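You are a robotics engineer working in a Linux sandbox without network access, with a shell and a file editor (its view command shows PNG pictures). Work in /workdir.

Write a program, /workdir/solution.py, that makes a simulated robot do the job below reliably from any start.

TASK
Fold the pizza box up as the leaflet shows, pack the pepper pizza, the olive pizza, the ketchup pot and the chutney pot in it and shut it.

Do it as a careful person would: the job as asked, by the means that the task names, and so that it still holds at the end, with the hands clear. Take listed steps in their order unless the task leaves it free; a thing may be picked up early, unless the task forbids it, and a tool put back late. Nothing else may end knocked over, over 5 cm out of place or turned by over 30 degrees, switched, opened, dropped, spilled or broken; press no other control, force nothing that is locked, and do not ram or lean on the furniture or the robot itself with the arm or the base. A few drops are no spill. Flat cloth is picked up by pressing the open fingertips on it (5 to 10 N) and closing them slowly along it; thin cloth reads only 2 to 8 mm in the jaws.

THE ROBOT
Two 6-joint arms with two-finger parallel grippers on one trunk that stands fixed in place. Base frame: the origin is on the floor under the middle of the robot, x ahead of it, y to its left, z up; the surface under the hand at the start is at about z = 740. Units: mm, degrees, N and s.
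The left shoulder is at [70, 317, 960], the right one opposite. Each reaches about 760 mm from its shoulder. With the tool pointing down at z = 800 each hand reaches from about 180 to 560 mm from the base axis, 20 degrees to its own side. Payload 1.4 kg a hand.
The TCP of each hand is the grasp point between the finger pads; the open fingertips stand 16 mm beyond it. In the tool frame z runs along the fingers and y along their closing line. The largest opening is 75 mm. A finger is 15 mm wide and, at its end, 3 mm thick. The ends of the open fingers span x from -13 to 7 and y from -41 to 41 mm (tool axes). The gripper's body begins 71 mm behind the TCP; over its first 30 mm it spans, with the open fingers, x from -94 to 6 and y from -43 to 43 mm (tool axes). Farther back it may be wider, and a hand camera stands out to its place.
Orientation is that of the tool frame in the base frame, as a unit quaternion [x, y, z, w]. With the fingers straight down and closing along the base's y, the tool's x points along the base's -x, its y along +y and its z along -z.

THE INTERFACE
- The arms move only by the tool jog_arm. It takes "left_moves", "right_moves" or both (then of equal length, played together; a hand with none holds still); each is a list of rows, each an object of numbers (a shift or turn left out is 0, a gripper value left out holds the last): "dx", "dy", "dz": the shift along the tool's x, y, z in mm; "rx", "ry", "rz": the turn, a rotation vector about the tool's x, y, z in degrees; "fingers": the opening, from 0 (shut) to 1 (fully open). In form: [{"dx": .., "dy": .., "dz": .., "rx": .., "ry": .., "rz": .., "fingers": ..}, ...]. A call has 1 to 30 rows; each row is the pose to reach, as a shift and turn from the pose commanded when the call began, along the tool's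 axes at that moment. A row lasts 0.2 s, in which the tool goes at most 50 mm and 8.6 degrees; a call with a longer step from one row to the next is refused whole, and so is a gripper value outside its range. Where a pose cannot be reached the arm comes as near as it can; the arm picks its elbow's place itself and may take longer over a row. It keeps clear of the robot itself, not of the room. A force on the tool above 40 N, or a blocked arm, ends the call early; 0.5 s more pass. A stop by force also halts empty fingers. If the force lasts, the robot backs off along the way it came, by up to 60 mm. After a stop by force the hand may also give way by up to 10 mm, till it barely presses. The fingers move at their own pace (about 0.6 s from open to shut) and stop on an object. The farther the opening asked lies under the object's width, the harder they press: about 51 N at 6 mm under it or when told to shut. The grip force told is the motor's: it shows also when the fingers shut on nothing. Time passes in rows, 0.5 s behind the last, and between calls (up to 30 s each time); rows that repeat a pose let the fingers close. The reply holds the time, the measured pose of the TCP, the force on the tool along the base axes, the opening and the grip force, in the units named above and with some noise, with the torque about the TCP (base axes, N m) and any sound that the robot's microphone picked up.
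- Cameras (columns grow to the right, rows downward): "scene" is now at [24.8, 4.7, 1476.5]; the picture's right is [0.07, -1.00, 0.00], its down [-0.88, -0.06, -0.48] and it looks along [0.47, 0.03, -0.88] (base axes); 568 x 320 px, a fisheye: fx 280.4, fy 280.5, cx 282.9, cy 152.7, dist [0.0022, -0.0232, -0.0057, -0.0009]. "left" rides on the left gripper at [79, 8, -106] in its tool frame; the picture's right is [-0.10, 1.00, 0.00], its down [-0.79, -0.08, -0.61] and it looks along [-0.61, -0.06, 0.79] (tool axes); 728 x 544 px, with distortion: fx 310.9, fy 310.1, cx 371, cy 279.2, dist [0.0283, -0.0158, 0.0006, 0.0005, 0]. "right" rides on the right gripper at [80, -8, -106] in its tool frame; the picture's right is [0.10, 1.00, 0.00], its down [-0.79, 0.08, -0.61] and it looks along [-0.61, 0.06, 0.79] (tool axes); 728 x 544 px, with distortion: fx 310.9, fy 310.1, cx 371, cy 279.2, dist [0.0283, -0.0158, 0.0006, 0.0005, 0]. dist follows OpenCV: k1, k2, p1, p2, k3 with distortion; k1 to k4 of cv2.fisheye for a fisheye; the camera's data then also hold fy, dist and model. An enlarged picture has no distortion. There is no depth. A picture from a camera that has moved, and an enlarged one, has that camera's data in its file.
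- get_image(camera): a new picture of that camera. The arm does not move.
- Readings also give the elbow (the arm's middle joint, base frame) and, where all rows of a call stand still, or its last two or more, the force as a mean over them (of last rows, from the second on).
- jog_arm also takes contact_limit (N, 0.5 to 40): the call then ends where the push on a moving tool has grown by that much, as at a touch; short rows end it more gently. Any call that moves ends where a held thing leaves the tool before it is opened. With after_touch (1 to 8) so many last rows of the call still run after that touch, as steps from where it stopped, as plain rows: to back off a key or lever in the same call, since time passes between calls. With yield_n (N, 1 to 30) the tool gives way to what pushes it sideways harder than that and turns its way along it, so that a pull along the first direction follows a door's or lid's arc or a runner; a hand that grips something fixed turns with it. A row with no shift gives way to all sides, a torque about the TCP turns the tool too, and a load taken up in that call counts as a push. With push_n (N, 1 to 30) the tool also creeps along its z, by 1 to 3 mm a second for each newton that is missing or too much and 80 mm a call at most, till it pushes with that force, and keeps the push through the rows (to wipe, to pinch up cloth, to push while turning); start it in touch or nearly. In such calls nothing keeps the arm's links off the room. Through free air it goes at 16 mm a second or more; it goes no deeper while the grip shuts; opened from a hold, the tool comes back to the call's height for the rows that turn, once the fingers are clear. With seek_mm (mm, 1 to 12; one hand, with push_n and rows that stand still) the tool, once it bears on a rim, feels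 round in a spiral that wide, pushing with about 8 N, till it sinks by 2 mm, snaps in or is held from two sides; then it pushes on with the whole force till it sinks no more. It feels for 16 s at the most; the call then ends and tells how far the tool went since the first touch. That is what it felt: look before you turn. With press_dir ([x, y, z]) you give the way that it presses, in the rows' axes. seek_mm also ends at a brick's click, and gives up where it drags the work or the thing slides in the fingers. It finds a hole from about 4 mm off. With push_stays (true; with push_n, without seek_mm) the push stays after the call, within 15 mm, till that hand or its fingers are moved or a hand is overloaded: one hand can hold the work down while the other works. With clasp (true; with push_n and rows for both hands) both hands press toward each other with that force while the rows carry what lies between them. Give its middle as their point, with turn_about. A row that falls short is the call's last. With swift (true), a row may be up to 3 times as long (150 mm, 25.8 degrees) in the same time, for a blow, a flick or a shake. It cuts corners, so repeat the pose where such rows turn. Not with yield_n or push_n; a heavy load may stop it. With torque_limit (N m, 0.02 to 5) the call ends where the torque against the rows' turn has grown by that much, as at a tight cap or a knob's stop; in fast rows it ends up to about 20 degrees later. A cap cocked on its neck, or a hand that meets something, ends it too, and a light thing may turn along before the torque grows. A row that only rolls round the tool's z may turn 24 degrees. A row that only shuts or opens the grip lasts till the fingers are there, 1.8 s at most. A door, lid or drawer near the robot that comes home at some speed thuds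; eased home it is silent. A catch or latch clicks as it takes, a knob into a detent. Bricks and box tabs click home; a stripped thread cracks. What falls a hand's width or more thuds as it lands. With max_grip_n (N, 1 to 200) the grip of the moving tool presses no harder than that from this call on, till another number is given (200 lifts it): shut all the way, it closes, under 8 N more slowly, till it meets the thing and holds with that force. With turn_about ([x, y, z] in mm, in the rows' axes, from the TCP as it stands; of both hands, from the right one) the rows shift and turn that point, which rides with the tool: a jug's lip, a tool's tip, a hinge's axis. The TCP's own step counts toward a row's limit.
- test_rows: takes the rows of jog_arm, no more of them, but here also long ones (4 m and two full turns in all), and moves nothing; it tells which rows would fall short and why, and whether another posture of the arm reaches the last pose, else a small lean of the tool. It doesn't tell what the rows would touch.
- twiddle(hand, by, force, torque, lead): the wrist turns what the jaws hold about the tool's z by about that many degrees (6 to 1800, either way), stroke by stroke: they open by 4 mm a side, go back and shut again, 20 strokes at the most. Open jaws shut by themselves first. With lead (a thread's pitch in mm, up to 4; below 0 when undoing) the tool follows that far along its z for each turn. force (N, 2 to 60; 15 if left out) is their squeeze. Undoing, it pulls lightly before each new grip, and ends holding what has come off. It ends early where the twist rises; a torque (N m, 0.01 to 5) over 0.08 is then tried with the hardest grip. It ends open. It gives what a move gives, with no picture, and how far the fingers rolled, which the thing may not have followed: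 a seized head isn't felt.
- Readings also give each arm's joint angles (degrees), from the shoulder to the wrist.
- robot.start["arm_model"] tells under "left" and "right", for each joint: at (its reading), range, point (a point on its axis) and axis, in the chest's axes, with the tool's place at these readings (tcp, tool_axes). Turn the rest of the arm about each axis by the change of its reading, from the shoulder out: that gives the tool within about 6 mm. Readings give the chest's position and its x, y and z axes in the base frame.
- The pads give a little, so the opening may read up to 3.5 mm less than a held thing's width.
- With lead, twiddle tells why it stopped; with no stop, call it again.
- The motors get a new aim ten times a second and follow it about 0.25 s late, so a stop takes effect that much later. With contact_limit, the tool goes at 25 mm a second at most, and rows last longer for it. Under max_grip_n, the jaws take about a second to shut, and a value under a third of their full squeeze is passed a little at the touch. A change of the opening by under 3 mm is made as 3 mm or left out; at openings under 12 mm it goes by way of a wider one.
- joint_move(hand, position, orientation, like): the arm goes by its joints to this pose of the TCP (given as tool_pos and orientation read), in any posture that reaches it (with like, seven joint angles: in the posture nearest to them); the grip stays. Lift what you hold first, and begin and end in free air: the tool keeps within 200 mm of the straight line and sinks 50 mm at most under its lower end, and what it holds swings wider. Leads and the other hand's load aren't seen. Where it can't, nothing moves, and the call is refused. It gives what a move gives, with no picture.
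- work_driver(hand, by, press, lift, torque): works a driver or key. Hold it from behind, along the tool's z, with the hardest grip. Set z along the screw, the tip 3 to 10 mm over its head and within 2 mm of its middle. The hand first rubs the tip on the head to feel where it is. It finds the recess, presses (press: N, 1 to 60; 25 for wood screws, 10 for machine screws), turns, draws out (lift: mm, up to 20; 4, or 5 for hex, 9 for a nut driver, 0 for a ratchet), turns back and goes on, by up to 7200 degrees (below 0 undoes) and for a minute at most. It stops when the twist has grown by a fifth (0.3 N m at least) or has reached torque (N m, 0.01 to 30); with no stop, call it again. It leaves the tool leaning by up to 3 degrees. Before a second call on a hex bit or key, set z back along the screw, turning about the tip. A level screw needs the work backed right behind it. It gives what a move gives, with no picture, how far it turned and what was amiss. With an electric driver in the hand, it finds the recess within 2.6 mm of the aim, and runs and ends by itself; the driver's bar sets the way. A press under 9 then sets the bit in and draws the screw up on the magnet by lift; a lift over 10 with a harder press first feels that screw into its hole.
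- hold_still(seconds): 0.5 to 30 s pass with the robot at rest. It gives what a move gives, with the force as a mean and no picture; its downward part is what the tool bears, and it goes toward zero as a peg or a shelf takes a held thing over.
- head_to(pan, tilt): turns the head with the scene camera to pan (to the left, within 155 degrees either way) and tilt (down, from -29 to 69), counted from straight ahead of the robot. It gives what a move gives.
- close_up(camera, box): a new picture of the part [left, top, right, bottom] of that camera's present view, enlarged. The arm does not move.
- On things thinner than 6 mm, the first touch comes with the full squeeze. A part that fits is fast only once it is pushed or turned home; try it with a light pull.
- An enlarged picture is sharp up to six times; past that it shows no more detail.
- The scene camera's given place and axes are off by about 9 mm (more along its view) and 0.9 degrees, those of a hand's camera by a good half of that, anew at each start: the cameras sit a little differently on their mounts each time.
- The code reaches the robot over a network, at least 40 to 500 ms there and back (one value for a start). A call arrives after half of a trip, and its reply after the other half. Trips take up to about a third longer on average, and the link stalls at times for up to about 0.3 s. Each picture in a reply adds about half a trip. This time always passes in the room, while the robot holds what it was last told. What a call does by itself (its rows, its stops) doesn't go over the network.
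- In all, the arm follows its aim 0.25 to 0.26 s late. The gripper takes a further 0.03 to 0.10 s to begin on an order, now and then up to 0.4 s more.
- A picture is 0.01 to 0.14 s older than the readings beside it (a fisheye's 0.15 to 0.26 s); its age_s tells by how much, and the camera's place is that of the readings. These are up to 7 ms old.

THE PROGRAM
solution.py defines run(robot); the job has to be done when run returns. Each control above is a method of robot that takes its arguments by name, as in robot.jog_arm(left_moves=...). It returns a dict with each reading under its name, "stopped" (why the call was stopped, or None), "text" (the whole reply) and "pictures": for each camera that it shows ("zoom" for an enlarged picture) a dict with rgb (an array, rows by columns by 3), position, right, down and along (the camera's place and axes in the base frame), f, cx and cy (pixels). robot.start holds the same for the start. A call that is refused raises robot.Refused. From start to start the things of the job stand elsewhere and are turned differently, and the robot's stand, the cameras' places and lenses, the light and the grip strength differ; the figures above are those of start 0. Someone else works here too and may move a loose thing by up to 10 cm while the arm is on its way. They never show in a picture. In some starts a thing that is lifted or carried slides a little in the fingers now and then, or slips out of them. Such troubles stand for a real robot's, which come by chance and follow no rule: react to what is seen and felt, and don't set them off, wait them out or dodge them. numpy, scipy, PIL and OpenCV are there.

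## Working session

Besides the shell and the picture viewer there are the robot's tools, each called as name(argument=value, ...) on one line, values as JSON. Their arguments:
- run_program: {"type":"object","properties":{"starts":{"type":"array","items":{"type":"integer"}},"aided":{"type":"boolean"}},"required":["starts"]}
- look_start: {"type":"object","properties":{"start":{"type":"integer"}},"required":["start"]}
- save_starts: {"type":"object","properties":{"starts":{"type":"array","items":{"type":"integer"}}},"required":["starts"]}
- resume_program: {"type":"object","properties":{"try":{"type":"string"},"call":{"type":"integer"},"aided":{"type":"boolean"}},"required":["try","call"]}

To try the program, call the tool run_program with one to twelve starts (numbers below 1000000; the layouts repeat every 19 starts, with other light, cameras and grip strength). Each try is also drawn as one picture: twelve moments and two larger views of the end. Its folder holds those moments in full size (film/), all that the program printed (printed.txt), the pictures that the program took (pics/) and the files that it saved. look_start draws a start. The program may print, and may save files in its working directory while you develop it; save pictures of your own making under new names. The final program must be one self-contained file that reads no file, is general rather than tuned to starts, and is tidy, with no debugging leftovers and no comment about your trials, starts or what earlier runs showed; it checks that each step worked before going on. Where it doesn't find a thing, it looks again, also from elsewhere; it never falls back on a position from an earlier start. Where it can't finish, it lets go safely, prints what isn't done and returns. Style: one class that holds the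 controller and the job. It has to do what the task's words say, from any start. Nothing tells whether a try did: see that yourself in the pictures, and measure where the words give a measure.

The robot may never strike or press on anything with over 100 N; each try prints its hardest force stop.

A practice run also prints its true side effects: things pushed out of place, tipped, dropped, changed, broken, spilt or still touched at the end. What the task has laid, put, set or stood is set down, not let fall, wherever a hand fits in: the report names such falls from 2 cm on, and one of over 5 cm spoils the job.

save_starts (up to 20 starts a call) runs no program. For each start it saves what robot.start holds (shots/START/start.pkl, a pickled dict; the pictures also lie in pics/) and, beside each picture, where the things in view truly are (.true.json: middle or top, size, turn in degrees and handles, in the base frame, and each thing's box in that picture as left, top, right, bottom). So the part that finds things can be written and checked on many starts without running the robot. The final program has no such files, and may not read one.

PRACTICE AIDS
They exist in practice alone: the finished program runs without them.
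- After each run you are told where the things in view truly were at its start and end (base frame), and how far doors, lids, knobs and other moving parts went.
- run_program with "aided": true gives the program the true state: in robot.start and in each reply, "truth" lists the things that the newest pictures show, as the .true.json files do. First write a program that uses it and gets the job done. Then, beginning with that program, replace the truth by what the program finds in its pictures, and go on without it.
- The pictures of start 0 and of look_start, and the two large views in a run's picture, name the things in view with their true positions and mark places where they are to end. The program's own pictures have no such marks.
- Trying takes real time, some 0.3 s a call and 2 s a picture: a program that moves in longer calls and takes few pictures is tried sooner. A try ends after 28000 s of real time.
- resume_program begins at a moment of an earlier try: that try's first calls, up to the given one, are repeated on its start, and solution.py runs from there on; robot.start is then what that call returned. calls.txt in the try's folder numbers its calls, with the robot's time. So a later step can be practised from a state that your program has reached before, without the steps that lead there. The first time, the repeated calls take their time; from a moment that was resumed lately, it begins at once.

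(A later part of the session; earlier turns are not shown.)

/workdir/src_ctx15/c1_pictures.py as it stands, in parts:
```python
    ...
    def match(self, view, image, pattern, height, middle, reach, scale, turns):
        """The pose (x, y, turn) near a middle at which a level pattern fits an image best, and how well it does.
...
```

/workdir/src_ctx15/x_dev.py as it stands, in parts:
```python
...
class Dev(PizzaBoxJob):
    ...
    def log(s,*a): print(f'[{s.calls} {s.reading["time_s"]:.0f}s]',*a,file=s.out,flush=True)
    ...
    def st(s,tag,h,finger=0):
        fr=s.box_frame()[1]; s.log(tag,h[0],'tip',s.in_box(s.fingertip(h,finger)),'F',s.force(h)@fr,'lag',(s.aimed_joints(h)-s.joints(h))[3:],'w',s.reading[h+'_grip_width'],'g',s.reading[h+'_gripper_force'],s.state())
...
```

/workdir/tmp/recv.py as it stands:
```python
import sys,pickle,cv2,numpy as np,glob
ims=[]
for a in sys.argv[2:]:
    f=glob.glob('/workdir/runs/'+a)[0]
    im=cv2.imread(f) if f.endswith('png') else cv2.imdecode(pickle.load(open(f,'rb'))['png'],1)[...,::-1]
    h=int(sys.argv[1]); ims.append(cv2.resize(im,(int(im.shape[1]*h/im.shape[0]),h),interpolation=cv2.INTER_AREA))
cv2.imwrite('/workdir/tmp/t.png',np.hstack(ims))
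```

```bash
cd /workdir; cat runs/079_start27/printed.txt | cut -c1-200 | tail; tmp/g 079_start27 0 2000 'plan shut|behind|^[0-9]+ (120|145|160) |freely|wall 90|^[0-9]+ off|LOOKED (raise|shut)' 200 | tail -32
```

```text
raise the back wall: the arm was stopped: stopped in row 3 (right hand): the force on the tool passed its limit at 44 N (the readings are from after the stop); the commanded pose is now the measured o
raise the back wall: the arm was stopped: stopped in row 9 (right hand): the force on the tool passed its limit at 40 N (the readings are from after the stop); the commanded pose is now the measured o
shut the lid: the box is not as it was
shut the lid: the lid has not come down freely
shut the lid: the box is not as it was
shut the lid: no hand can move the box
shut the lid: no hand can move the box
shut the lid: no hand can move the box
shut the lid: no hand can move the box
Not done: shut the lid; press the lid home
1146 LOOKED raise the back wall BW=5 LBE=86 LS=89 L=5 RS=90 LW=96 FW=89 LFE=-68 WT=81 RBE=85 IW=98 RFE=90 F=65 RW=92 box[440 144 164] SEEN FW90 WT84 IW96 F59 RS90 RFE90 RBE85 RW92 LS90 LFE90 LBE84 LW9
1182 LOOKED raise the back wall BW=4 LBE=86 LS=89 L=5 RS=90 LW=96 FW=89 LFE=-68 WT=82 RBE=85 IW=97 RFE=90 F=65 RW=92 box[448 169 163] SEEN FW90 WT84 IW96 F60 RS90 RFE90 RBE85 RW92 LS90 LFE90 LBE85 LW9
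1218 wall 90 r [-1.1 131.1 28.9] F [2.4 28.3 12 ] w 0.0 g 41.7 BW=24 LBE=89 L=85 box[448 177 163]
1227 LOOKED raise the back wall BW=8 LBE=86 LS=88 L=45 RS=90 LW=96 FW=89 LFE=-73 WT=84 RBE=85 IW=96 RFE=90 F=60 RW=92 box[447 181 161] SEEN FW90 WT84 IW96 BW6 L46 F61 RS90 RFE90 RBE86 RW92 LS90 LFE90 
1270 wall 90 r [4.7 102.9 51 ] F [2.7 16.1 9.1] w 0.0 g 39.7 BW=90 LBE=90 L=41 WT=84 RBE=90 IW=96 box[446 171 162]
1277 LOOKED raise the back wall BW=47 LBE=86 LS=88 L=50 RS=90 LW=96 FW=89 LFE=-68 WT=84 RBE=87 IW=96 RFE=90 F=60 RW=92 box[447 180 161] SEEN FW90 WT84 IW96 BW48 L50 F61 RS90 RFE90 RBE86 RW92 LS90 LFE9
1277 plan shut the lid 0.69 l{'x': 0, 'lean': -20, 'flip': 1, 'back': 16} r{'spot': [0.0, 107.0, 0.0], 'lean': 10, 'flip': 1} box [440.4 187.9 162.5]
1288 behind l [5.9 132.7 195.7] F [-9 3.8 2 ] w 72.5 g 0.1 box[447 180 161]
1299 LOOKED shut the lid BW=59 LBE=88 LS=90 L=57 RS=89 LW=100 FW=89 LFE=-68 WT=84 RBE=118 IW=96 RFE=90 F=60 RW=84 box[471 235 160] SEEN FW90 WT84 IW96 BW54 L54 F60 RS90 RFE90 RBE86 RW87 LS90 LFE90 LBE
1314 plan shut the lid 0.53 l{'x': 0, 'lean': -20, 'flip': 1, 'back': 16} r{'spot': [0.0, 107.0, 0.0], 'lean': 10, 'flip': -1} box [475.1 204 155.7]
1320 behind l [1.9 104.2 194.8] F [-7.7 1.3 3.4] w 74.6 g 0.2 BW=48 L=60 F=72 box[483 196 155]
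1325 TROUBLE Trouble('the lid has not come down freely')
1330 LOOKED shut the lid BW=58 LBE=88 LS=90 L=58 RS=89 LW=100 FW=89 LFE=-68 WT=84 RBE=118 IW=96 RFE=90 F=60 RW=84 box[509 249 156] SEEN FW90 WT84 IW96 BW55 L53 F62 RS90 RFE90 RBE86 RW86 LS90 LFE90 LBE
1330 plan shut the lid 0.52 l{'x': 0, 'lean': -20, 'flip': 1, 'back': 16} r{'spot': [0.0, 107.0, 0.0], 'lean': 10, 'flip': -1} box [498.2 255.5 156.4]
1335 behind l [1.2 102.8 195.7] F [-8.8 -0.5 3.3] w 74.6 g 0.1 BW=49 L=60 RBE=86 F=68 box[509 249 156]
1346 LOOKED shut the lid BW=58 LBE=109 LS=90 L=58 RS=89 LW=100 FW=89 LFE=-68 WT=84 RBE=117 IW=96 RFE=90 F=60 RW=84 box[534 303 156] SEEN FW90 WT84 IW96 BW55 L54 F63 RS90 RFE90 RBE84 RW82 LS90 LFE90 LB
1347 LOOKED shut the lid BW=58 LBE=109 LS=90 L=58 RS=89 LW=100 FW=89 LFE=-68 WT=84 RBE=117 IW=96 RFE=90 F=60 RW=84 box[534 303 156] SEEN FW90 WT84 IW96 BW55 L54 F63 RS90 RFE90 RBE84 RW84 LS90 LFE90 LB
1348 LOOKED shut the lid BW=58 LBE=109 LS=90 L=58 RS=89 LW=100 FW=89 LFE=-68 WT=84 RBE=117 IW=96 RFE=90 F=60 RW=84 box[534 303 156] SEEN FW90 WT84 IW96 BW55 L54 F62 RS90 RFE90 RBE84 RW84 LS90 LFE90 LB
1349 LOOKED shut the lid BW=58 LBE=109 LS=90 L=58 RS=89 LW=100 FW=89 LFE=-68 WT=84 RBE=117 IW=96 RFE=90 F=60 RW=84 box[534 303 156] SEEN FW90 WT84 IW96 BW55 L54 F62 RS90 RFE90 RBE84 RW85 LS90 LFE90 LB
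1350 LOOKED shut the lid BW=58 LBE=109 LS=90 L=58 RS=89 LW=100 FW=89 LFE=-68 WT=84 RBE=117 IW=96 RFE=90 F=60 RW=84 box[534 303 156] SEEN FW90 WT84 IW96 BW55 L54 F62 RS90 RFE90 RBE84 RW85 LS90 LFE90 LB
```

```bash
cd /workdir; tmp/g 079_start27 1146 1220 '^[0-9]+ (plan|table|corner|arc|down|off|under|40|60|75|low|crease|pushed|wall|STOP)' 150 | head -32; tmp/g 079_start27 1277 1300 '.' 160 | head -14; ls runs/079_start27/pics | grep png | tail -42 | tr '\n' ' '; python tmp/recv.py 400 '079_start27/rec_129[0-4]*' '079_start27/rec_1299*' '079_start27/rec_1325*'
```

```text
1277 fit 139 scene 11.0 [-0.5 -1.9 0.1 -0 ] {'BW': 0, 'L': 0} {} 77
1277 LOOKED raise the back wall BW=47 LBE=86 LS=88 L=50 RS=90 LW=96 FW=89 LFE=-68 WT=84 RBE=87 IW=96 RFE=90 F=60 RW=92 box[447 180 161] SEEN FW90 WT84 IW96 BW48
1277 plan shut the lid 0.69 l{'x': 0, 'lean': -20, 'flip': 1, 'back': 16} r{'spot': [0.0, 107.0, 0.0], 'lean': 10, 'flip': 1} box [440.4 187.9 162.5]
1280 fit 140 left 11.0 [0.9 -1.4 0.3 -0.4] {'BW': 0, 'L': 1} {} 82
1288 behind l [5.9 132.7 195.7] F [-9 3.8 2 ] w 72.5 g 0.1 box[447 180 161]
1289 120 l [3 36.5 186.3] F [-6.9 2 2.6] w 72.5 g 0.2 BW=60 L=60 box[447 180 161]
1290 145 l [1.9 -5.7 153.9] F [5.7 9 24.4] w 73.2 g 3.7 BW=63 LW=100 RBE=94 F=71 box[462 221 161]
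1291 160 l [-6.3 -8.9 128.3] F [3.2 8.5 22.9] w 73.6 g 6.0 BW=66 LBE=108 RBE=109 F=65 RW=86 box[470 231 160]
1293 MISS 141 left 11.0 [-11.3 -44.4 -0.6 0.3] {'L': 3, 'F': -11} {'F': (65, 53)} 26
1293 MISS 141 left 35 [13.5 -12.3 -0 0.3] {'L': 22, 'F': -4} {'L': (59, 82)} 74
1293 TROUBLE Trouble('the box is not as it was')
1298 MISS 142 scene 11.0 [-13.6 -35.4 -0.1 0 ] {'L': 7, 'F': 10} {'F': (60, 70)} 53
1298 MISS 142 scene 30 [-13.9 -32.3 -0.9 -0.1] {'BW': 37, 'L': -48, 'F': 9, 'RBE': 0, 'RW': 34, 'LBE': -1, 'LW': -2} {'BW': (59, 96), 'L': (57, 9), 'F': (60, 70
1298 MISS 142 scene 11.0 [-14.3 -33.4 -0.1 -0.2] {'BW': 38, 'L': -49, 'F': 13, 'RBE': 0, 'RW': -1, 'LBE': -1, 'LW': -2} {'BW': (59, 97), 'L': (57, 8), 'F': (60,
604_left.png 623_zoom.png 626_left.png 637_zoom.png 641_right.png 650_left.png 657_zoom.png 665_zoom.png 668_left.png 679_zoom.png 682_right.png 693_right.png 709_right.png 725_right.png 737_right.png 755_right.png 759_zoom.png 762_right.png 775_right.png 793_right.png 814_right.png 818_zoom.png 821_left.png 833_zoom.png 835_right.png 848_right.png 866_right.png 882_right.png 905_right.png 909_zoom.png 911_right.png 927_right.png 943_right.png 961_right.png 965_zoom.png 966_zoom.png 967_zoom.png 970_left.png 984_zoom.png 985_zoom.png 986_zoom.png 990_left.png 
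```

View /workdir/tmp/t.png

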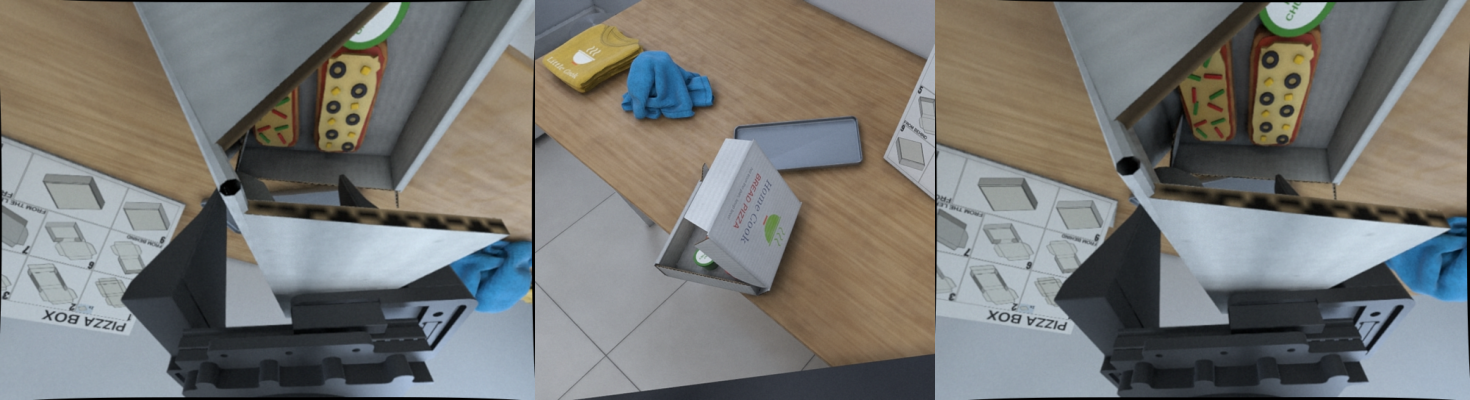

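```bash
cd /workdir; python - <<'E'
import re,glob
for f in sorted(glob.glob('runs/079_start*/log.txt')+glob.glob('runs/08[02]_start*/log.txt')):
    L=open(f).read().split('\n'); st={}; out=[]; on=False
    for i,l in enumerate(L):
        for k,v in re.findall(r'\b(BW|L)=(-?\d+)',l): st[k]=int(v)
        m=re.match(r'\[\d+ \d+s\] (.*)',l); t=m[1] if m else ''
        if t.startswith('wall held'):
            g=[x for x in L[i+1:i+4] if re.search(r'\] (fit|MISS) ',x)]
            out.append('\n   glance '+(re.sub(r' +',' ',re.search(r'\[([^\]]*)\] \{',g[-1])[1])+' s'+g[-1].split()[-1] if g else ''))
        for tag in('corner','arc 68','75','low','crease','wall 90','120','145'):
            if re.match(tag+' [lr] tip',t):
                y=re.search(r'tip \[([^\]]*)\]',t)[1].split()[1]
                out.append(f"{tag}:{st.get('BW')}/{st.get('L')}"+(f'(y{float(y):.0f})' if tag in('corner','crease') else ''))
        if t.startswith('LOOKED raise'): out.append('REST '+'/'.join(re.findall(r' (?:BW|L)(\d+)',t.split('SEEN')[1])))
    if out: print(f[5:16],' '.join(out)[4:330])
E
```

```text
079_start19 glance -3.5 -0.2 0.7 -0.3 s64 corner:None/None(y333) REST 12
079_start23 glance -6. -4. 0.1 -1.  s76 corner:None/None(y336) 75:None/57 low:8/57 crease:8/54(y151) wall 90:90/28 REST 46/30 120:78/43 145:78/56
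079_start25 glance -0.7 2.6 0.1 -0.2 s68 corner:None/None(y337) REST 9
079_start27 glance -0.1 0.1 0.9 -1.8 s71 REST  
   glance  3.4 9.5 -0.3 -1.7 s69 REST  
   glance  1.4 4.1 0.2 -0.8 s67 corner:0/0(y333) 75:0/53 low:7/59 crease:0/69(y147) wall 90:24/85 REST 6/46 
   glance -1. -0.1 0.4 -0.3 s70 corner:8/42(y325) 75:11/63 low:9/58 crease:0/67(y148) wall 90:90/41 REST 48/50 120:60/60 145:63/60 120:61/60 
080_start20 glance -6.4 -1.3 0.6 -0.4 s74 corner:None/None(y331) arc 68:None/56 75:None/67 low:7/65 crease:7/63(y153) wall 90:90/35 REST 43/36 120:73/48 145:73/55
080_start31 glance  0.9 3.1 -0.4 -0.7 s66 REST  
   glance -1.8 2. -0.2 -0.8 s70 corner:0/0(y337) arc 68:0/70 75:7/67 low:5/64 crease:5/60(y152) wall 90:91/33 REST 44/40 120:70/49 145:70/58
082_start40 glance -0.3 -0.1 -1. 0.  s74 corner:None/None(y334) arc 68:None/64 75:8/66 low:4/64 crease:6/60(y151) wall 90:90/20 REST 45/33 120:38/53 145:38/58
082_start41 glance  0.4 2.4 -0.9 -0.5 s73 corner:None/None(y336) arc 68:None/68 75:8/65 low:6/61 crease:6/60(y150) wall 90:91/36 REST 42/42 120:70/48 145:70/56
082_start42 glance  1.7 3.6 -1.2 -0.7 s67 corner:None/None(y336) arc 68:None/67 75:None/69 low:None/69 crease:5/62(y150) wall 90:90/28 REST 45/37 120:70/50 145:70/58
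082_start44 glance  4.1 4.2 -0.3 -0.1 s66 corner:None/None(y336) arc 68:None/61 75:None/66 low:5/64 crease:5/60(y152) wall 90:90/32 REST 44/37 120:73/48 145:73/55
082_start45 glance -4.2 -1.5 -0.6 -0.4 s73 corner:None/None(y332) arc 68:None/62 75:None/66 low:5/64 crease:5/59(y151) wall 90:90/25 REST 46/33 120:41/48 145:41/57
082_start48 glance 17.2 16.7 1.2 -3.2 s55 corner:None/None(y339) arc 68:None/63 75:14/71 low:14/90 crease:2/66(y155) wall 90:91/37 REST 48/46 120:42/58 145:42/58
082_start50 glance  2.9 11. 0.1 -5.9 s72 REST  
   glance  0.2 -1.2 0. -1.2 s75 REST  
   glance -0.5 0.1 -1.9 -0.7 s73 corner:0/None(y334) arc 68:0/69 75:8/67 low:6/66 crease:6/64(y150) wall 90:90/36 REST 43/40 120:47/48 145:47/58
082_start52 glance -5.1 0.4 0.2 -1.  s74 corner:0/None(y333) arc 68:0/66 75:0/64 low:6/64 crease:6/60(y151) wall 90:90/30 REST 44/37 120:73/47 145:73/55
082_start53 glance  3.1 1.5 0.1 -1.8 s75 corner:None/None(y338) arc 68:None/69 75:7/67 low:5/62 crease:5/60(y151) wall 90:36/50 REST 25/37 
   glance  1.1 -2. 0.6 -0.7 s70 75:27/42 low:27/35 crease:27/35(y148) wall 90:90/35 REST 43/40 120:71/48 145:71/58
082_start55 glance -3.1 0.2 0.1 -0.  s75 corner:None/None(y336) arc 68:None/67 75:8/66 low:6/63 crease:6/59(y153) wall 90:90/31 REST 47/33 120:72/47 145:72/56
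```

```bash
cd /workdir; python - <<'E'
import re,glob,collections
import numpy as np
S=collections.defaultdict(list)
for f in sorted(glob.glob('runs/08[12]_start*/log.txt')):
    L=[l for l in open(f).read().split('\n')]; step=''; k=0; last={}
    for l in L:
        m=re.match(r'\[(\d+) \d+s\] (.*)',l)
        if not m: continue
        t=m[2]
        p=re.match(r'(plan|slide) ([a-z ]+?) [\d.]',t)
        if p: step=(p[2] if p[1]=='plan' else 'slide').replace('left ','').replace('right ','')+('2' if t.count('{')>1 else ''); k=0
        g=re.match(r'(fit|MISS) (\d+) (left|right) ([\d.]+) \[([^\]]*)\].* (\d+)$',t)
        if g:
            e=np.array(g[5].split(),float)
            if g[4]=='11.0': k+=1; S[step,min(k,3)].append((np.hypot(*e[:2]),abs(e[2]),abs(e[3]),int(g[6]),f[5:16],m[1]))
            elif int(g[6])>S[step,min(k,3)][-1][3]+4: S[step,min(k,3)][-1]=(np.hypot(*e[:2]),abs(e[2]),abs(e[3]),int(g[6]),f[5:16],m[1])
for k,v in sorted(S.items()):
    a=np.array([x[:4] for x in v]); print(k,len(v),'xy',np.percentile(a[:,0],[50,90,100]).round(1),'z',np.percentile(a[:,2],[50,100]).round(1),'score',np.percentile(a[:,3],[0,50]),[(x[4],x[5],round(x[0]),x[3]) for x in v if x[0]>9][:4])
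E
```

```text
('flap', 1) 6 xy [5.3 7.3 7.9] z [1.2 3. ] score [82. 87.] []
('flap', 2) 6 xy [5.3 8.6 9.3] z [0.6 2. ] score [72.  81.5] [('081_start19', '119', 9, 72)]
('flap', 3) 2 xy [ 7.4 10.1 10.8] z [1.2 1.5] score [63. 65.] [('081_start26', '192', 11, 63)]
('fold the flap', 1) 11 xy [2.5 5.6 5.7] z [1.5 2.5] score [84. 86.] []
('fold the flap', 2) 11 xy [3.9 4.9 6.4] z [0.8 1.5] score [72. 79.] []
('fold the flap', 3) 34 xy [3.2 5.2 6.4] z [0.9 2.1] score [73. 81.] []
('fold the side', 1) 22 xy [2.1 2.8 3.5] z [0.6 1.9] score [79.  88.5] []
('fold the side', 2) 22 xy [3.2 4.  4.7] z [0.4 1.1] score [58. 82.] []
('fold the side', 3) 16 xy [2.8 4.5 4.8] z [0.4 2.5] score [72. 86.] []
('fold the side2', 1) 25 xy [2.  2.7 3.1] z [1.  2.4] score [76. 83.] []
('fold the side2', 2) 25 xy [2.3 4.3 6.2] z [0.4 2.2] score [63. 79.] []
('fold the side2', 3) 22 xy [2.4 3.9 4.2] z [0.5 8.6] score [66.  83.5] []
('fold the wing', 1) 30 xy [2.3 5.4 6.5] z [1.2 3.4] score [58. 77.] []
('fold the wing', 2) 30 xy [3.3 5.2 6.7] z [0.9 3.9] score [63. 76.] []
('fold the wing', 3) 114 xy [3.3 5.7 8.9] z [0.9 4.6] score [55. 76.] []
('lock the front wall2', 1) 16 xy [1.6 1.9 3. ] z [1.3 3.4] score [74. 83.] []
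('lock the front wall2', 2) 16 xy [2.5 5.3 6.5] z [0.6 4.5] score [57.  78.5] []
('lock the front wall2', 3) 12 xy [1.5 3.5 5.7] z [1.  2.8] score [75. 77.] []
('raise the back wall2', 1) 13 xy [2.1 4.2 5.5] z [0.8 3.3] score [76. 79.] []
('raise the back wall2', 2) 13 xy [ 3.4 10.3 18.6] z [0.7 5.9] score [56. 73.] [('082_start48', '893', 19, 56), ('082_start50', '937', 11, 72)]
('shut the lid2', 1) 10 xy [2.6 4.6 5.6] z [1.2 3.8] score [70. 75.] []
('shut the lid2', 2) 10 xy [ 5.1  9.5 12.9] z [1.  1.4] score [55. 71.] [('082_start44', '1009', 9, 71), ('082_start48', '980', 13, 55)]
('side', 1) 28 xy [2.3 4.5 5.1] z [1.  2.1] score [76. 89.] []
('side', 2) 28 xy [3.  4.8 6.4] z [0.6 2.7] score [58. 87.] []
('side', 3) 26 xy [3.1 5.2 8.1] z [0.7 1.8] score [77. 88.] []
('side2', 1) 19 xy [2.1 3.6 4.2] z [1. 3.] score [75. 82.] []
('side2', 2) 19 xy [2.6 5.6 6. ] z [0.6 1.2] score [66. 78.] []
('side2', 3) 19 xy [ 2.4  6.3 13.4] z [0.3 2.2] score [72. 82.] [('081_start33', '258', 13, 72)]
('slide', 1) 123 xy [1.6 3.1 5.9] z [0.8 4.2] score [60. 81.] []
('turn in the back ear2', 1) 27 xy [1.5 3.5 4.9] z [1.3 4.6] score [64. 72.] []
('turn in the back ear2', 2) 27 xy [2.5 4.6 5.6] z [1.1 2.8] score [63. 82.] []
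('turn in the front ear2', 1) 34 xy [1.7 3.3 5.4] z [1.3 2.6] score [74.  83.5] []
('turn in the front ear2', 2) 34 xy [2.1 3.7 5.3] z [0.6 2.4] score [68.  84.5] []
('wing', 1) 10 xy [4.8 7.3 7.6] z [1.  3.1] score [69.  80.5] []
('wing', 2) 10 xy [5.5 7.8 8.4] z [0.6 3.1] score [62. 78.] []
('wing', 3) 14 xy [4.9 7.6 9.4] z [0.5 2.4] score [68.  79.5] [('081_start19', '184', 9, 68)]
```

```bash
cd /workdir; cat src/e_fold.py
```

```text
    # ---------------------------------------------------------------- strokes

    def on_panel(self, name, point, **changes):
        """Where a point of the flat blank lies in the box frame, with some creases at other angles."""
        angles = dict(self.angles, **{key.replace('_', ' '): value for key, value in changes.items()})
        axes, shift = self.panel_frames(angles)[name]
        return shift + axes @ vec(*point)

    def stroke(self, way, place, force=(0, 0, 0), opening=None, axes=None):
        """The waypoint for the working fingertip of an option at a place in the box frame, or in the option's own."""
        origin, frame = self.box_frame(way.get('frame'))
        return self.waypoint(way['hand'], origin + frame @ place, frame @ (way['axes'][0] if axes is None else axes),
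                             way['opening'] if opening is None else opening, way['finger'], frame @ vec(*force))

    def felt(self, way):
        """Where the working fingertip is, in the box frame."""
        origin, frame = self.box_frame(way.get('frame'))
        return (self.fingertip(way['hand'], way['finger']) - origin) @ frame

    def press(self, hold, push=(0, 0, 0)):
        """Presses the base on the table, bracing it against a push."""
        hand, spot = hold['hand'], hold['spot']
        self.settle(hand, self.stroke(hold, spot + 10 * Z))
        self.move({hand: [self.stroke(hold, spot - 3 * Z)]}, 5)
        spot = self.felt(hold)
        force = -24 * Z - push
        self.move({hand: [self.stroke(hold, spot, share * force) for share in (0.33, 0.67, 1)]}, 8)
        self.bear_down(hand, self.stroke(hold, spot, force), 0, 23)
        self.st('hold', hand)

    def let_up(self, hold):
        spot = self.felt(hold)
        self.move({hold['hand']: [self.stroke(hold, spot, -6 * Z), self.stroke(hold, spot + 8 * Z), self.stroke(hold, spot + 68 * Z)]}, 20)

    def ear_pose(self, ear, flip, lean, angle, side):
        """The place between the fingertips and the tool's axes that hold an ear at these angles of its own and of its side."""
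        sign, end = SIDES[ear.split()[0]], 1 if 'back' in ear else -1
        axes, shift = self.panel_frames({**self.angles, ear: angle, PANELS[ear][0]: side})[ear]
        grasp = np.stack([flip * end * Y, np.cross(-sign * X, flip * end * Y), -sign * X], 1) @ about(1, -flip * lean)
        return shift + axes @ vec(sign * 131, end * (93.1 + 40 - lean / 8), CARD / 2), axes @ grasp

    def ear_options(self, ear):
        """Ways to take an ear from above and turn it in, all the way or a part of it."""
        options, start = [], self.angles[ear]
        grasps = [(1, 0), (1, 14), (1, 28), (-1, -24), (-1, -12), (-1, 0), (-1, 12), (-1, 24)]
        for (flip, lean), askew, (most, cost) in itertools.product(grasps, (0, 24), ((145, 0), (132, 0.6), (100, 2.8), (80, 3.2))):
            if most > 100 or start < 30:
                above = self.ear_pose(ear, flip, lean, start, 86)[0] + 50 * Z
                places, axes = zip(*[self.ear_pose(ear, flip, lean, angle, 86) for angle in np.linspace(start + askew, most, 5)])
                options.append(self.option(np.array([axes[0], *axes]), [above, *places], 44, cost=cost + (lean / 40) ** 2 + askew / 80,
                                           flip=flip, lean=lean, most=most, askew=askew))
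        return options

    def fold_ear(self, way, ear):
        hand, side, most = way['hand'], self.angles[PANELS[ear][0]], way['most']

        def hold(angle, side, opening, height=0.0, askew=0.0):
            place = self.ear_pose(ear, way['flip'], way['lean'], angle, side)[0]
            axes = self.ear_pose(ear, way['flip'], way['lean'], angle + askew, side)[1]
            return self.stroke(way, place + height * Z, opening=opening, axes=axes)

        start, upright = self.angles[ear], np.clip(side, 84, 88)
        self.settle(hand, hold(start, side, 44, 30, way['askew']))
        self.move({hand: [hold(start, side, 44, 0, way['askew']), hold(start, side, 16, 0, way['askew']),
                          hold(start + way['askew'], upright, 0)]}, 10, rest=4, max_grip_n=25)
        self.st('grip', hand)
        start += way['askew']
        self.expect_between(ear, start - 30, 98)
        for part in np.array_split(np.linspace(start, most, 24), 3):
            self.move({hand: [hold(angle, upright, 0) for angle in part]}, 12)
            self.st(f'ear {part[-1]:.0f}', hand)
        self.snap()
        self.call('hold_still', seconds=12 if most > 100 else 5)
        rest = 0.62 * most
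        if 1.2 < self.reading[hand + '_grip_width'] < 5:
            self.expect(9, **{ear: max(0.6 * most - 2, start)})
        self.doubts[PANELS[ear][0]] = 0 if self.locked else 6
        self.move({hand: [hold(angle, upright, 0) for angle in np.linspace(most, rest, 10)] + [hold(rest, upright, 30)] * 3 + [hold(rest, upright, 30, 55)]}, 15)
        self.st('rest', hand)

    def front_options(self):
        """Ways to raise the front wall with one finger and to fold its inner wall over with the other."""
        path = [(-210, 60, 32), (-199, 0, 10), (-199, 0, 32), (-115, 70, 32), (-180, 30, 40), (-112, 50, 40), (-112, 32, 23), (-122, 12, 0), (-122, 75, 0)]
        return [self.option([self.tool_axes(Y, back, lean, flip) for _, _, back in path], [(x, y, z) for y, z, _ in path], OPEN, -flip,
                            (lean / 35) ** 2 + abs(x) / 100, x=x, lean=lean, flip=flip)
                for x, lean, flip in itertools.product((-20, 0, 20), (-26, -13, 0, 13, 26), (1, -1))]

    def lift_front(self, way, push):
        """Bends the flat front wall up a little by its edge, then gets a fingertip under it and swings it up."""
        hand, low = way['hand'], 5 * abs(cos_sin(way['lean'])[1])

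        def hook(back, angle, radius, push=0.0, lift=0.0, height=0.0):
            c, s = cos_sin(angle)
            place = vec(way['x'], -96.6 - radius * c, radius * s + low + height)
            return self.stroke(way, place, (0, push * c + lift * s, lift * c - push * s), axes=self.tool_axes(Y, back, way['lean'], way['flip']))

        def meet_edge(back, push, down):
            self.settle(hand, hook(back, 0, 114, height=8))
            self.move({hand: [hook(back, 0, 111, height=-3)]}, 4)
            ground = self.felt(way)[2] - low + 3.5 - 1.5 * down
            self.move({hand: [hook(back, 0, 111, height=ground)] + [hook(back, 0, 102.7, share * push, -down, ground) for share in (0, 0.3, 0.6, 0.8, 1, 1)]}, 6)
            self.st('edge', hand, way['finger'])

        flat = self.on_panel('inner wall', (0, -199, 0))[2] < 7
        self.expect(15, front_wall=28)
        self.expect(10, wall_top=self.angles['wall top'] + 4, inner_wall=self.angles['inner wall'] + 1)
        if flat:
            meet_edge(10, push, 3)
            self.move({hand: [hook(10, angle, 102.7 - angle / 10, push * (1 - angle / 120), 3) for angle in np.linspace(3, 33, 8)]}, 10)
            self.st('up', hand, way['finger'])
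            self.move({hand: [hook(10, 16, 102, 8), hook(10, 6, 103, 2), hook(10, 7, 118)]}, 12)
        meet_edge(32, 8, 0)
        for stages in (((4, 100, 10, 3), (20, 96, 10, 3)), ((20, 96, 10, 3), (45, 80, 4, 3)), ((45, 80, 4, 3), (76, 72, 1, 3))):
            self.move({hand: [hook(32, *stage) for stage in np.linspace(*stages, 6)]}, 8)
            self.st(f'lift {stages[1][0]}', hand, way['finger'])
        self.move({hand: [hook(32, angle, radius) for angle, radius in ((60, 76), (45, 80), (28, 88), (26, 130), (50, 150))]}, 14)
        self.st('rest', hand, way['finger'])

    def astride(self, way, y, z, back, opening=OPEN, push=0.0, load=(0, 0, 0), asked=None):
        """The waypoint with the outer fingertip at a place by the front wall and pushing, the inner one bearing a load."""
        row = self.stroke(way, vec(way['x'], y, z), push * Y, opening, self.tool_axes(Y, back, way['lean'], way['flip']))
        row[:6] += self.spring(way['hand'], row[:6], vec(0, -way['finger'] * opening / 2, TIP), self.box_frame()[1] @ vec(*load))
        return np.r_[row[:6], opening if asked is None else asked]

    def fold_inner_wall(self, way):
        """Pushes the front wall upright and folds the inner wall over the ears. The wall top has to give first, which
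        takes a short lever; a long one then does the rest gently, so that the ears stay where they are."""
        hand, wall, bent = way['hand'], self.angles['front wall'], self.angles['wall top'] + self.angles['inner wall']

        def over(bend, back, radius, gap, force, wall=90, off=0):
            upright, place = (self.on_panel('inner wall', (0, -153.3 - radius, -off), front_wall=angle, wall_top=min(bend, 90),
                                            inner_wall=max(bend - 90, 0)) for angle in (90, wall))
            (c, s), (ahead, down) = cos_sin(back), cos_sin(bend)
            opening = max((upright[1] + 98.1 + gap) / c, 14)
            return self.astride(way, place[1] - opening * c, place[2] - opening * s + 8 * abs(cos_sin(way['lean'])[1]), back, opening,
                                2 * (gap == 0), (0, force * max(ahead, 0), -force * down))

        def push_up(radius):
            self.settle(hand, over(bent, 40, radius, 10, 0, max(wall - 16, 12), 2))
            self.move({hand: [over(bent, 40, radius, 10, 0, angle, 2) for angle in np.linspace(wall - 10, 90, 12)]}, 8)
            self.st('wall', hand, -way['finger'])

        def fold(stages):
            for stage in stages:
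                self.move({hand: [over(*stage)]}, 6, rest=1, max_grip_n=200)
                self.st(f'over {stage[0]}', hand, -way['finger'])

        def behind(angle):
            _, y, z = self.on_panel('front wall', (0, -152, -1), front_wall=angle)
            height = min(z - 4, 16)
            return self.astride(way, y + height / 4, min(z - height + max(angle - 70, 0) / 2, 45), 14, push=2 + angle / 30)

        edge, top = self.on_panel('inner wall', (0, -199.3, 0)), self.on_panel('front wall', (0, -152, -1))
        self.expect(25, front_wall=50, wall_top=50, inner_wall=45)
        if bent < 56:
            _, y, z = edge
            self.move({hand: [self.astride(way, min(y, -150) - 45, height, 40, 14) for height in (z + 30, z - 25)]}, 20)
            if bent < 28:
                push_up(17)
                fold([(18, 40, 17, 10, 11), (32, 40, 17, 9, 13), (46, 40, 18, 9, 12), (60, 39, 19, 9, 10), (72, 36, 20, 9, 8)])
                wall, bent = 52, 32
                self.move({hand: [over(bend, 40, 19, 10, 0) for bend in (55, 40)] + [over(bent, 40, 19, 10, 0, angle, 6) for angle in (80, 60, 40)]}, 10)
                self.st('back', hand, -way['finger'])
            push_up(30)
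            stages = [(36, 40, 30, 9, 6), (48, 40, 30, 9, 8), (62, 38, 30, 9, 7), (76, 33, 30, 8, 6), (90, 24, 31, 5, 6)]
            fold([stage for stage in stages if stage[0] > bent])
        else:
            _, y, z = top
            self.move({hand: [self.astride(way, y - 12, 100, 14)]}, 20)
            self.settle(hand, self.astride(way, y - 12, z + 15, 14))
            self.move({hand: [self.astride(way, y - 12, max(z - 16, 1), 14)]}, 10)
            self.move({hand: [behind(angle) for angle in np.linspace(wall, 90, 12)]}, 8)
            self.move({hand: [self.astride(way, -98.1, 44, back, push=5) for back in (20, 27, 34, 40)]}, 8)
            fold([(54, 40, 30, 0, 0), (72, 33, 31, 0, 3), (90, 24, 31, 0, 6)])
        fold([(110, 15, 32, 0, 8), (125, 11, 34, 0, 6), (140, 7, 36, 0, 4), (150, 3, 39, 0, 3)])

    def seat_tabs(self, way):
        """Pinches the double wall flat and draws it down, till its tabs click into their slots."""
        hand = way['hand']
        for height in (15, 13, 11):
            self.move({hand: [self.astride(way, -98.1, height, 0, 28, 3)]}, 6, max_grip_n=200)
            self.move({hand: [self.astride(way, -98.1, height, 0, 12, 3, asked=0)]}, 4, rest=6)
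            self.st('pinch', hand, way['finger'])
            if self.reading[hand + '_grip_width'] < 12:
                for grip in (20, 12, 5):
                    self.move({hand: [self.astride(way, -98.1, 10, 0, 10, load=-20 * Z, asked=0)]}, 4, rest=6, max_grip_n=grip)
                    self.st(f'eased {grip}', hand, way['finger'])
            if 'click' in self.heard:
                break
        top = self.felt(dict(way, finger=0))[1] - 1.5
        self.move({hand: [self.astride(way, -98.1 - gap, 14, 0, 10 + 2 * gap) for gap in (5, 10, 20, 32)] + [self.astride(way, -130, 80, 0, 74)]}, 15, max_grip_n=200)
        self.st('rest', hand, way['finger'])
        if 'click' not in self.heard:
            self.settle(hand, self.astride(way, top, 66, 0, 3))
            self.move({hand: [self.astride(way, top, 53, 0, 3, load=-force * Z) for force in (0, 10, 20)]}, 4, rest=3)
            self.st('top', hand)
            self.move({hand: [self.astride(way, top, height, 0, 3) for height in (56, 90)]}, 15)
```

```bash
cd /workdir; for r in 079_start27 082_start53 082_start41 082_start44; do echo $r; tmp/g $r 0 2000 '^[0-9]+ (plan raise|crease|pushed|wall [0-9])' 130 | tail -14; done
```

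```text
079_start27
082_start53
082_start41
082_start44
```

```bash
cd /workdir; for r in 079_start27 082_start53 082_start41 082_start44; do echo $r; tmp/g $r 0 2000 '\] (plan raise|crease|pushed|wall [0-9])' 130 | tail -14; done
```

```text
079_start27
1182 plan raise the back wall 0.0 r{'x': 0, 'lean': 0, 'flip': 1, 'back': 44} l{'spot': [0.0, -93.2, 20.0], 'lean': 0, 'flip': -1}
1212 crease r [-5.1 146.8 5.1] F [3 10.5 8 ] w 0.0 g 42.8 BW=-0 L=69 box[449 175 163]
1214 pushed r [-5.4 142.2 6.7] F [4.9 21.4 11.4] w 0.0 g 41.8 WT=86 IW=95 box[449 176 163]
1215 wall 16 r [-5.9 140.3 17.2] F [-8.7 8.3 -4.8] w 0.0 g 42.0 BW=9 L=67 box[449 176 163]
1216 wall 35 r [-5.2 138.8 24.5] F [-1.7 12.8 -4 ] w 0.0 g 41.8 BW=17 L=65 box[448 176 163]
1217 wall 54 r [-4 137.4 26.3] F [-1.5 17 -0.2] w 0.0 g 41.9 BW=20 box[448 176 163]
1218 wall 90 r [-1.1 131.1 28.9] F [2.4 28.3 12 ] w 0.0 g 41.7 BW=24 LBE=89 L=85 box[448 177 163]
1227 plan raise the back wall 0.05 r{'x': 0, 'lean': 0, 'flip': 1, 'back': 44} l{'spot': [0.0, -93.2, 20.0], 'lean': 0, 'flip': -1
1264 crease r [-4.3 148.3 6 ] F [4.1 10.7 9.2] w 0.0 g 39.8 BW=0 L=67 box[450 181 164]
1266 pushed r [-3.5 143.6 8.4] F [-3.2 17.4 7.6] w 0.0 g 39.5 WT=86 IW=95 box[452 182 163] tilt1
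1267 wall 16 r [-1.2 139 20.4] F [-3.2 5.2 -5.8] w 0.0 g 40.4 BW=23 L=51 LFE=-73 box[450 180 163] tilt1
1268 wall 35 r [1.6 135.9 31.2] F [-0 8.2 -5.6] w 0.0 g 40.1 BW=37 box[448 177 162]
1269 wall 54 r [2.5 124.7 42.3] F [-0.2 7.7 0 ] w 0.0 g 39.9 BW=56 RBE=88 box[448 177 162]
1270 wall 90 r [4.7 102.9 51 ] F [2.7 16.1 9.1] w 0.0 g 39.7 BW=90 LBE=90 L=41 WT=84 RBE=90 IW=96 box[446 171 162]
082_start53
841 plan raise the back wall 0.69 r{'x': 0, 'lean': -12, 'flip': 1, 'back': 34} l{'spot': [0.0, -93.2, 20.0], 'lean': 0, 'flip': -
875 crease r [1.7 151.2 -1 ] F [3.6 4.3 4 ] w 0.0 g 43.5 L=60 box[412 61 171]
877 pushed r [-0.4 144.8 4 ] F [0.5 10 -0.1] w 0.0 g 43.6 WT=83 BW=8 L=63 box[414 60 171]
878 wall 16 r [-0.2 145.6 14 ] F [-5.2 4.3 -9.1] w 0.0 g 42.8 BW=17 L=52 box[413 57 170]
879 wall 35 r [0.6 146.7 20.7] F [0.3 12.3 -9.6] w 0.0 g 42.7 BW=19 L=50 box[412 55 170] tilt1
880 wall 54 r [2.6 144.3 22.2] F [0.3 13.4 -9.9] w 0.0 g 43.4 BW=22 RBE=80 box[412 56 170] tilt1
881 wall 90 r [6.5 130.4 28.1] F [2.9 22.8 5 ] w 0.0 g 43.0 BW=36 RBE=84 box[412 63 169]
890 plan raise the back wall 1.01 r{'x': 0, 'lean': -24, 'flip': 1, 'back': 44} l{'spot': [0.0, -93.2, 20.0], 'lean': 0, 'flip': -
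918 crease r [5.1 148.4 -0.1] F [1.9 1.6 4.8] w 0.0 g 9.6 box[413 58 171]
920 pushed r [4.8 133.8 11.7] F [-2.6 2.6 -2.8] w 0.0 g 10.0 BW=37 RBE=84 box[412 46 171]
921 wall 16 r [0.5 128 31.8] F [-3.2 0.5 -8.9] w 0.0 g 9.7 BW=57 RBE=87 box[413 39 172] tilt2
922 wall 35 r [2 127.6 37.8] F [-0.5 4.3 -7.3] w 0.0 g 9.8 BW=62 box[413 37 171] tilt3
923 wall 54 r [3.6 123.4 40.4] F [-1.8 4.7 -8.4] w 0.0 g 9.8 BW=70 box[412 37 171] tilt4
924 wall 90 r [7 106.3 39.6] F [-0.4 8.4 -4.6] w 0.0 g 9.6 BW=90 LBE=90 RBE=90 box[412 43 171] tilt1
082_start41
893 plan raise the back wall 0.4 r{'x': 0, 'lean': -12, 'flip': 1, 'back': 34} l{'spot': [0.0, -93.2, 20.0], 'lean': 0, 'flip': -1
928 crease r [-0.4 149.9 1.4] F [2.5 3.8 4.4] w 0.0 g 37.6 L=60 box[401 130 172]
930 pushed r [-1.8 144 4.9] F [-1.2 10.7 -0.5] w 0.0 g 37.9 BW=8 L=64 box[400 130 172]
931 wall 16 r [-2.2 138.4 23.8] F [-4.2 4.4 -5.6] w 0.0 g 37.3 BW=31 L=37 box[400 130 172]
932 wall 35 r [-2.7 129.7 39.9] F [-0.5 4 -7 ] w 0.0 g 38.0 BW=59 RBE=87 LBE=87 L=34 box[399 122 172]
933 wall 54 r [-3.8 120.8 47.5] F [-0.2 3.5 -7.3] w 0.0 g 37.2 BW=78 RBE=89 LBE=89 box[399 116 172]
934 wall 90 r [-2.2 103.3 51.4] F [4.4 21.7 14.3] w 0.0 g 37.2 BW=91 RBE=97 LBE=97 L=36 box[401 121 172]
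082_start44
944 plan raise the back wall 0.0 r{'x': 0, 'lean': 0, 'flip': 1, 'back': 44} l{'spot': [0.0, -93.2, 20.0], 'lean': 0, 'flip': -1} 
984 crease r [-1.2 152.4 1.9] F [-1.9 9.8 3.9] w 0.0 g 2.5 L=60 box[380 -97 165]
986 pushed r [-1 147.1 4.7] F [-0.3 8.8 -1.2] w 0.0 g 1.6 BW=9 box[381 -100 165] tilt1
987 wall 16 r [0.1 144.4 20 ] F [-2.1 8.5 -4.8] w 0.0 g 1.9 BW=27 L=42 box[379 -102 165] tilt1
988 wall 35 r [-0.4 137.5 33.6] F [0.2 7.8 -3.8] w 0.0 g 2.1 BW=46 L=34 box[379 -104 165]
989 wall 54 r [-0.8 125.8 44.7] F [-5.1 6.3 -3.8] w 0.0 g 2.3 RBE=88 BW=75 LBE=88 box[377 -112 164]
990 wall 90 r [-1.9 107.2 45.8] F [-0.8 10.2 -1.8] w 0.0 g 2.6 RBE=90 BW=90 L=32 LBE=90 box[378 -107 165]
```

```bash
cd /workdir; for r in runs/082_start*; do echo -n "${r:14} "; grep -E "plan turn in the (left|right) back ear" $r/log.txt | sed -E "s/.*plan turn in the (.).* back ear ([0-9.]+) (.).*'most': ([0-9]+), 'askew': ([0-9]+).*/\1:\2 \3 \4\/\5/" | tr '\n' ';'; grep "LOOKED pack the chutney" $r/log.txt | head -1 | grep -oE "[LR]BE=?[0-9]+" | tr '\n' ' ';  grep -E "\] wall (35|54) " $r/log.txt | head -2 | grep -oE " BW=[0-9]+" | tr '\n' ' '; echo; done
```

```text
38 l:1.0 r 145/0;r:0.89 r 145/24;RBE=86 LBE=85 RBE85 LBE83 
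40 l:1.2 r 145/24;r:0.75 r 145/0;RBE=85 LBE=82 RBE85 LBE80  BW=45  BW=84 
41 l:3.08 r 100/0;l:0.94 r 145/24;r:1.29 l 145/24;RBE=85 LBE=85 RBE85 LBE84  BW=59  BW=78 
42 l:1.64 r 145/0;r:1.97 l 145/0;LBE=86 RBE=87 RBE84 LBE82  BW=64  BW=85 
44 l:1.46 r 145/24;r:4.13 r 80/24;r:2.64 r 145/0;RBE=85 LBE=85 RBE81 LBE82  BW=46  BW=75 
45 l:1.24 r 145/24;r:1.89 r 145/24;RBE=85 LBE=85 RBE85 LBE82  BW=46  BW=72 
48 l:1.14 r 145/0;r:4.13 r 80/24;r:6.32 r 132/0;LBE=85 RBE=77 RBE74 LBE83  BW=22  BW=42 
50 l:3.01 r 100/0;l:0.84 r 145/24;r:1.25 l 145/24;LBE=86 RBE=86 RBE85 LBE82  BW=65  BW=83 
52 l:1.07 r 145/0;r:0.9 r 145/24;RBE=85 LBE=85 RBE83 LBE82  BW=50  BW=75 
53 l:3.12 r 100/0;l:0.97 r 145/24;r:2.73 l 132/24;LBE=86 RBE=77 RBE79 LBE85  BW=19  BW=22 
55 l:1.68 r 145/24;r:0.75 r 145/0;RBE=85 LBE=85 RBE85 LBE82  BW=54  BW=86 
```

```bash
cd /workdir; tmp/g 082_start48 0 2000 '\] (place|plan|slide) turn in the right back' 210; tmp/g 082_start53 0 2000 '\] (place|plan|slide) turn in the right back' 210;  tmp/g 082_start44 0 2000 '\] (place|plan|slide) turn in the right back' 210; cat src/g_slide.py | sed -n 1,62p
```

```text
426 place turn in the right back ear inf 5.72 [419.4 -203.1 162.4] box [399.4 -203.1 147.4]
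426 slide turn in the right back ear 0.0 8 r{'spot': [101.6, -55.0, 30.9], 'side': 'right'} box [399.4 -203.1 147.4]
442 place turn in the right back ear 4.13 4.13 [422.4 -203.6 162.2] box [422.4 -203.6 162.1]
442 plan turn in the right back ear 4.13 r{'flip': -1, 'lean': 24, 'most': 80, 'askew': 24} l{'spot': [55.0, -55.0, 3.0]} box [422.4 -203.6 162.1]
466 place turn in the right back ear inf 8.6 [421.8 -144.1 161.8] box [421.8 -204.1 161.8]
466 slide turn in the right back ear 0.0 8 r{'spot': [101.6, -55.0, 30.9], 'side': 'right'} box [421.8 -204.1 161.8]
481 place turn in the right back ear 6.32 6.32 [426 -145 162.2] box [426 -145 162.2]
481 plan turn in the right back ear 6.32 r{'flip': -1, 'lean': -12, 'most': 132, 'askew': 0} l{'spot': [-55.0, 0.0, 3.0]} box [426 -145 162.2]
379 place turn in the right back ear 2.73 2.62 [463.4 -12.3 120.1] box [443.3 7.7 120.1]
379 plan turn in the right back ear 2.73 l{'flip': -1, 'lean': -24, 'most': 132, 'askew': 24} r{'spot': [-55.0, 0.0, 3.0]} box [443.3 7.7 120.1]
414 place turn in the right back ear inf 5.49 [468.2 -180.7 162.8] box [408.2 -240.7 147.8]
414 slide turn in the right back ear 0.0 8 r{'spot': [101.6, -55.0, 30.9], 'side': 'right'} box [408.2 -240.7 147.8]
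426 place turn in the right back ear 4.13 4.13 [469.6 -184.2 161.9] box [469.6 -184.2 161.9]
426 plan turn in the right back ear 4.13 r{'flip': -1, 'lean': 12, 'most': 80, 'askew': 24} l{'spot': [55.0, 0.0, 3.0]} box [469.6 -184.2 161.9]
451 place turn in the right back ear 4.94 4.15 [451.8 -128.2 169.3] box [471.8 -188.2 161.8]
451 slide turn in the right back ear 0.0 8 r{'spot': [101.6, -55.0, 30.9], 'side': 'right'} box [471.8 -188.2 161.8]
466 place turn in the right back ear 2.64 2.64 [453.9 -133.8 169.3] box [453.9 -133.8 169.3]
466 plan turn in the right back ear 2.64 r{'flip': -1, 'lean': -24, 'most': 145, 'askew': 0} l{'spot': [-55.0, -55.0, 3.0]} box [453.9 -133.8 169.3]

    # ---------------------------------------------------------------- sliding the box

    def grip_options(self, sides, ys):
        """Ways to take an upright side from above."""
        options = []
        for side, y, lean, flip in itertools.product(sides, ys, (-32, -16, 0, 16, 32), (1, -1)):
            angle, sign = self.angles[side + ' side'], SIDES[side]
            place = self.on_panel(side + ' side', (sign * 131, y, CARD / 2))
            if angle > 55 and self.things_distance(self.in_room(place - sign * 18 * X)) > 4:
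                axes = self.tool_axes(-sign * X, min(90 - angle, 5), lean, flip)
                options.append(self.option(axes, [place + 55 * Z, place], 30, cost=(lean / 60) ** 2, spot=place, side=side))
        skip = [name for name in PANELS if name.endswith('side') or self.lies_flat(name, self.angles) or abs(self.angles[name]) < 20 and name.endswith('ear')]
        return self.clear_of_card(options, self.angles, skip, 4) if options else []

    def drag_options(self):
        """Ways to press both open fingertips on the base of the flat blank."""
        return [self.option(about(2, roll) @ self.tool_axes(Y, 0, lean), [(x, y, 60), (x, y, CARD)], OPEN, cost=1 + (lean / 30) ** 2,
                            spot=vec(x, y, CARD), foot=vec(x, y, 0))
                for x, y, roll, lean in itertools.product((-40, 40), (-40, 50), range(0, 360, 45), (-20, 0, 20))]

    def slide(self, goal):
        """Slides the box over the table toward a new place: by one of its sides, or the flat blank under the fingertips."""
        boxes = self.slide_path(goal)
        options = self.grip_options(SIDES, (-55, 0, 55)) or self.drag_options()
        plans = []
        for hand in HANDS:
            cost, q = self.rate(hand, options, boxes)
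            cost[1:][abs(np.diff(q[:, :, 1, 5], axis=0)) > 90] = np.inf
            total = np.maximum.accumulate(cost) + 2.0 * np.arange(9)[::-1, None]
            total[:2] = np.inf
            last, best = np.unravel_index(total.argmin(), total.shape)
            plans.append((total[last, best], last, dict(options[best], hand=hand)))
        cost, last, way = min(plans, key=lambda plan: plan[0])
        if not np.isfinite(cost):
            raise Trouble('no hand can move the box')
        self.note('slide', cost, last, way)
        hand, place, gripped = way['hand'], way['spot'], 'side' in way
        self.approach(way)
        frames = np.c_[self.resampled(boxes[:last + 1], 16), np.full(16, way['frame'][3])]
        frames[:, :3] += np.linspace(self.box - boxes[0], np.zeros(3), 16)
        if gripped:
            self.settle(hand, self.stroke(way, place + 30 * Z))
            self.move({hand: [self.stroke(way, place), self.stroke(way, place, opening=0)]}, 12, rest=4, max_grip_n=25)
            self.move({hand: [self.stroke(dict(way, frame=frame), place + 3 * Z, opening=0) for frame in frames]}, 14)
        else:
            self.settle(hand, self.stroke(way, place + 10 * Z))
            self.move({hand: [self.stroke(way, place - 3 * Z)]}, 5)
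            place = self.felt(way)
            self.move({hand: [self.stroke(dict(way, frame=frame), place, -10 * Z) for frame in frames]}, 10)
            end = dict(way, frame=frames[-1])
            self.move({hand: [self.stroke(end, place + (place - self.felt(end)) * [1, 1, 0], -10 * Z)]}, 10)
        way['frame'] = frames[-1]
        self.set_box(frames[-1])
        if gripped:
            self.settle(hand, self.stroke(way, place + Z, opening=0))
        self.st('slid', hand)
        self.move({hand: [self.stroke(way, place + Z)] * 3 + [self.stroke(way, place + 55 * Z)]}, 20)

    def shape_points(self, angles):
        """Points on the outlines of all panels, in the box frame."""
        points = np.vstack([shift + np.c_[outline, np.full(len(outline), CARD / 2)] @ axes.T
```

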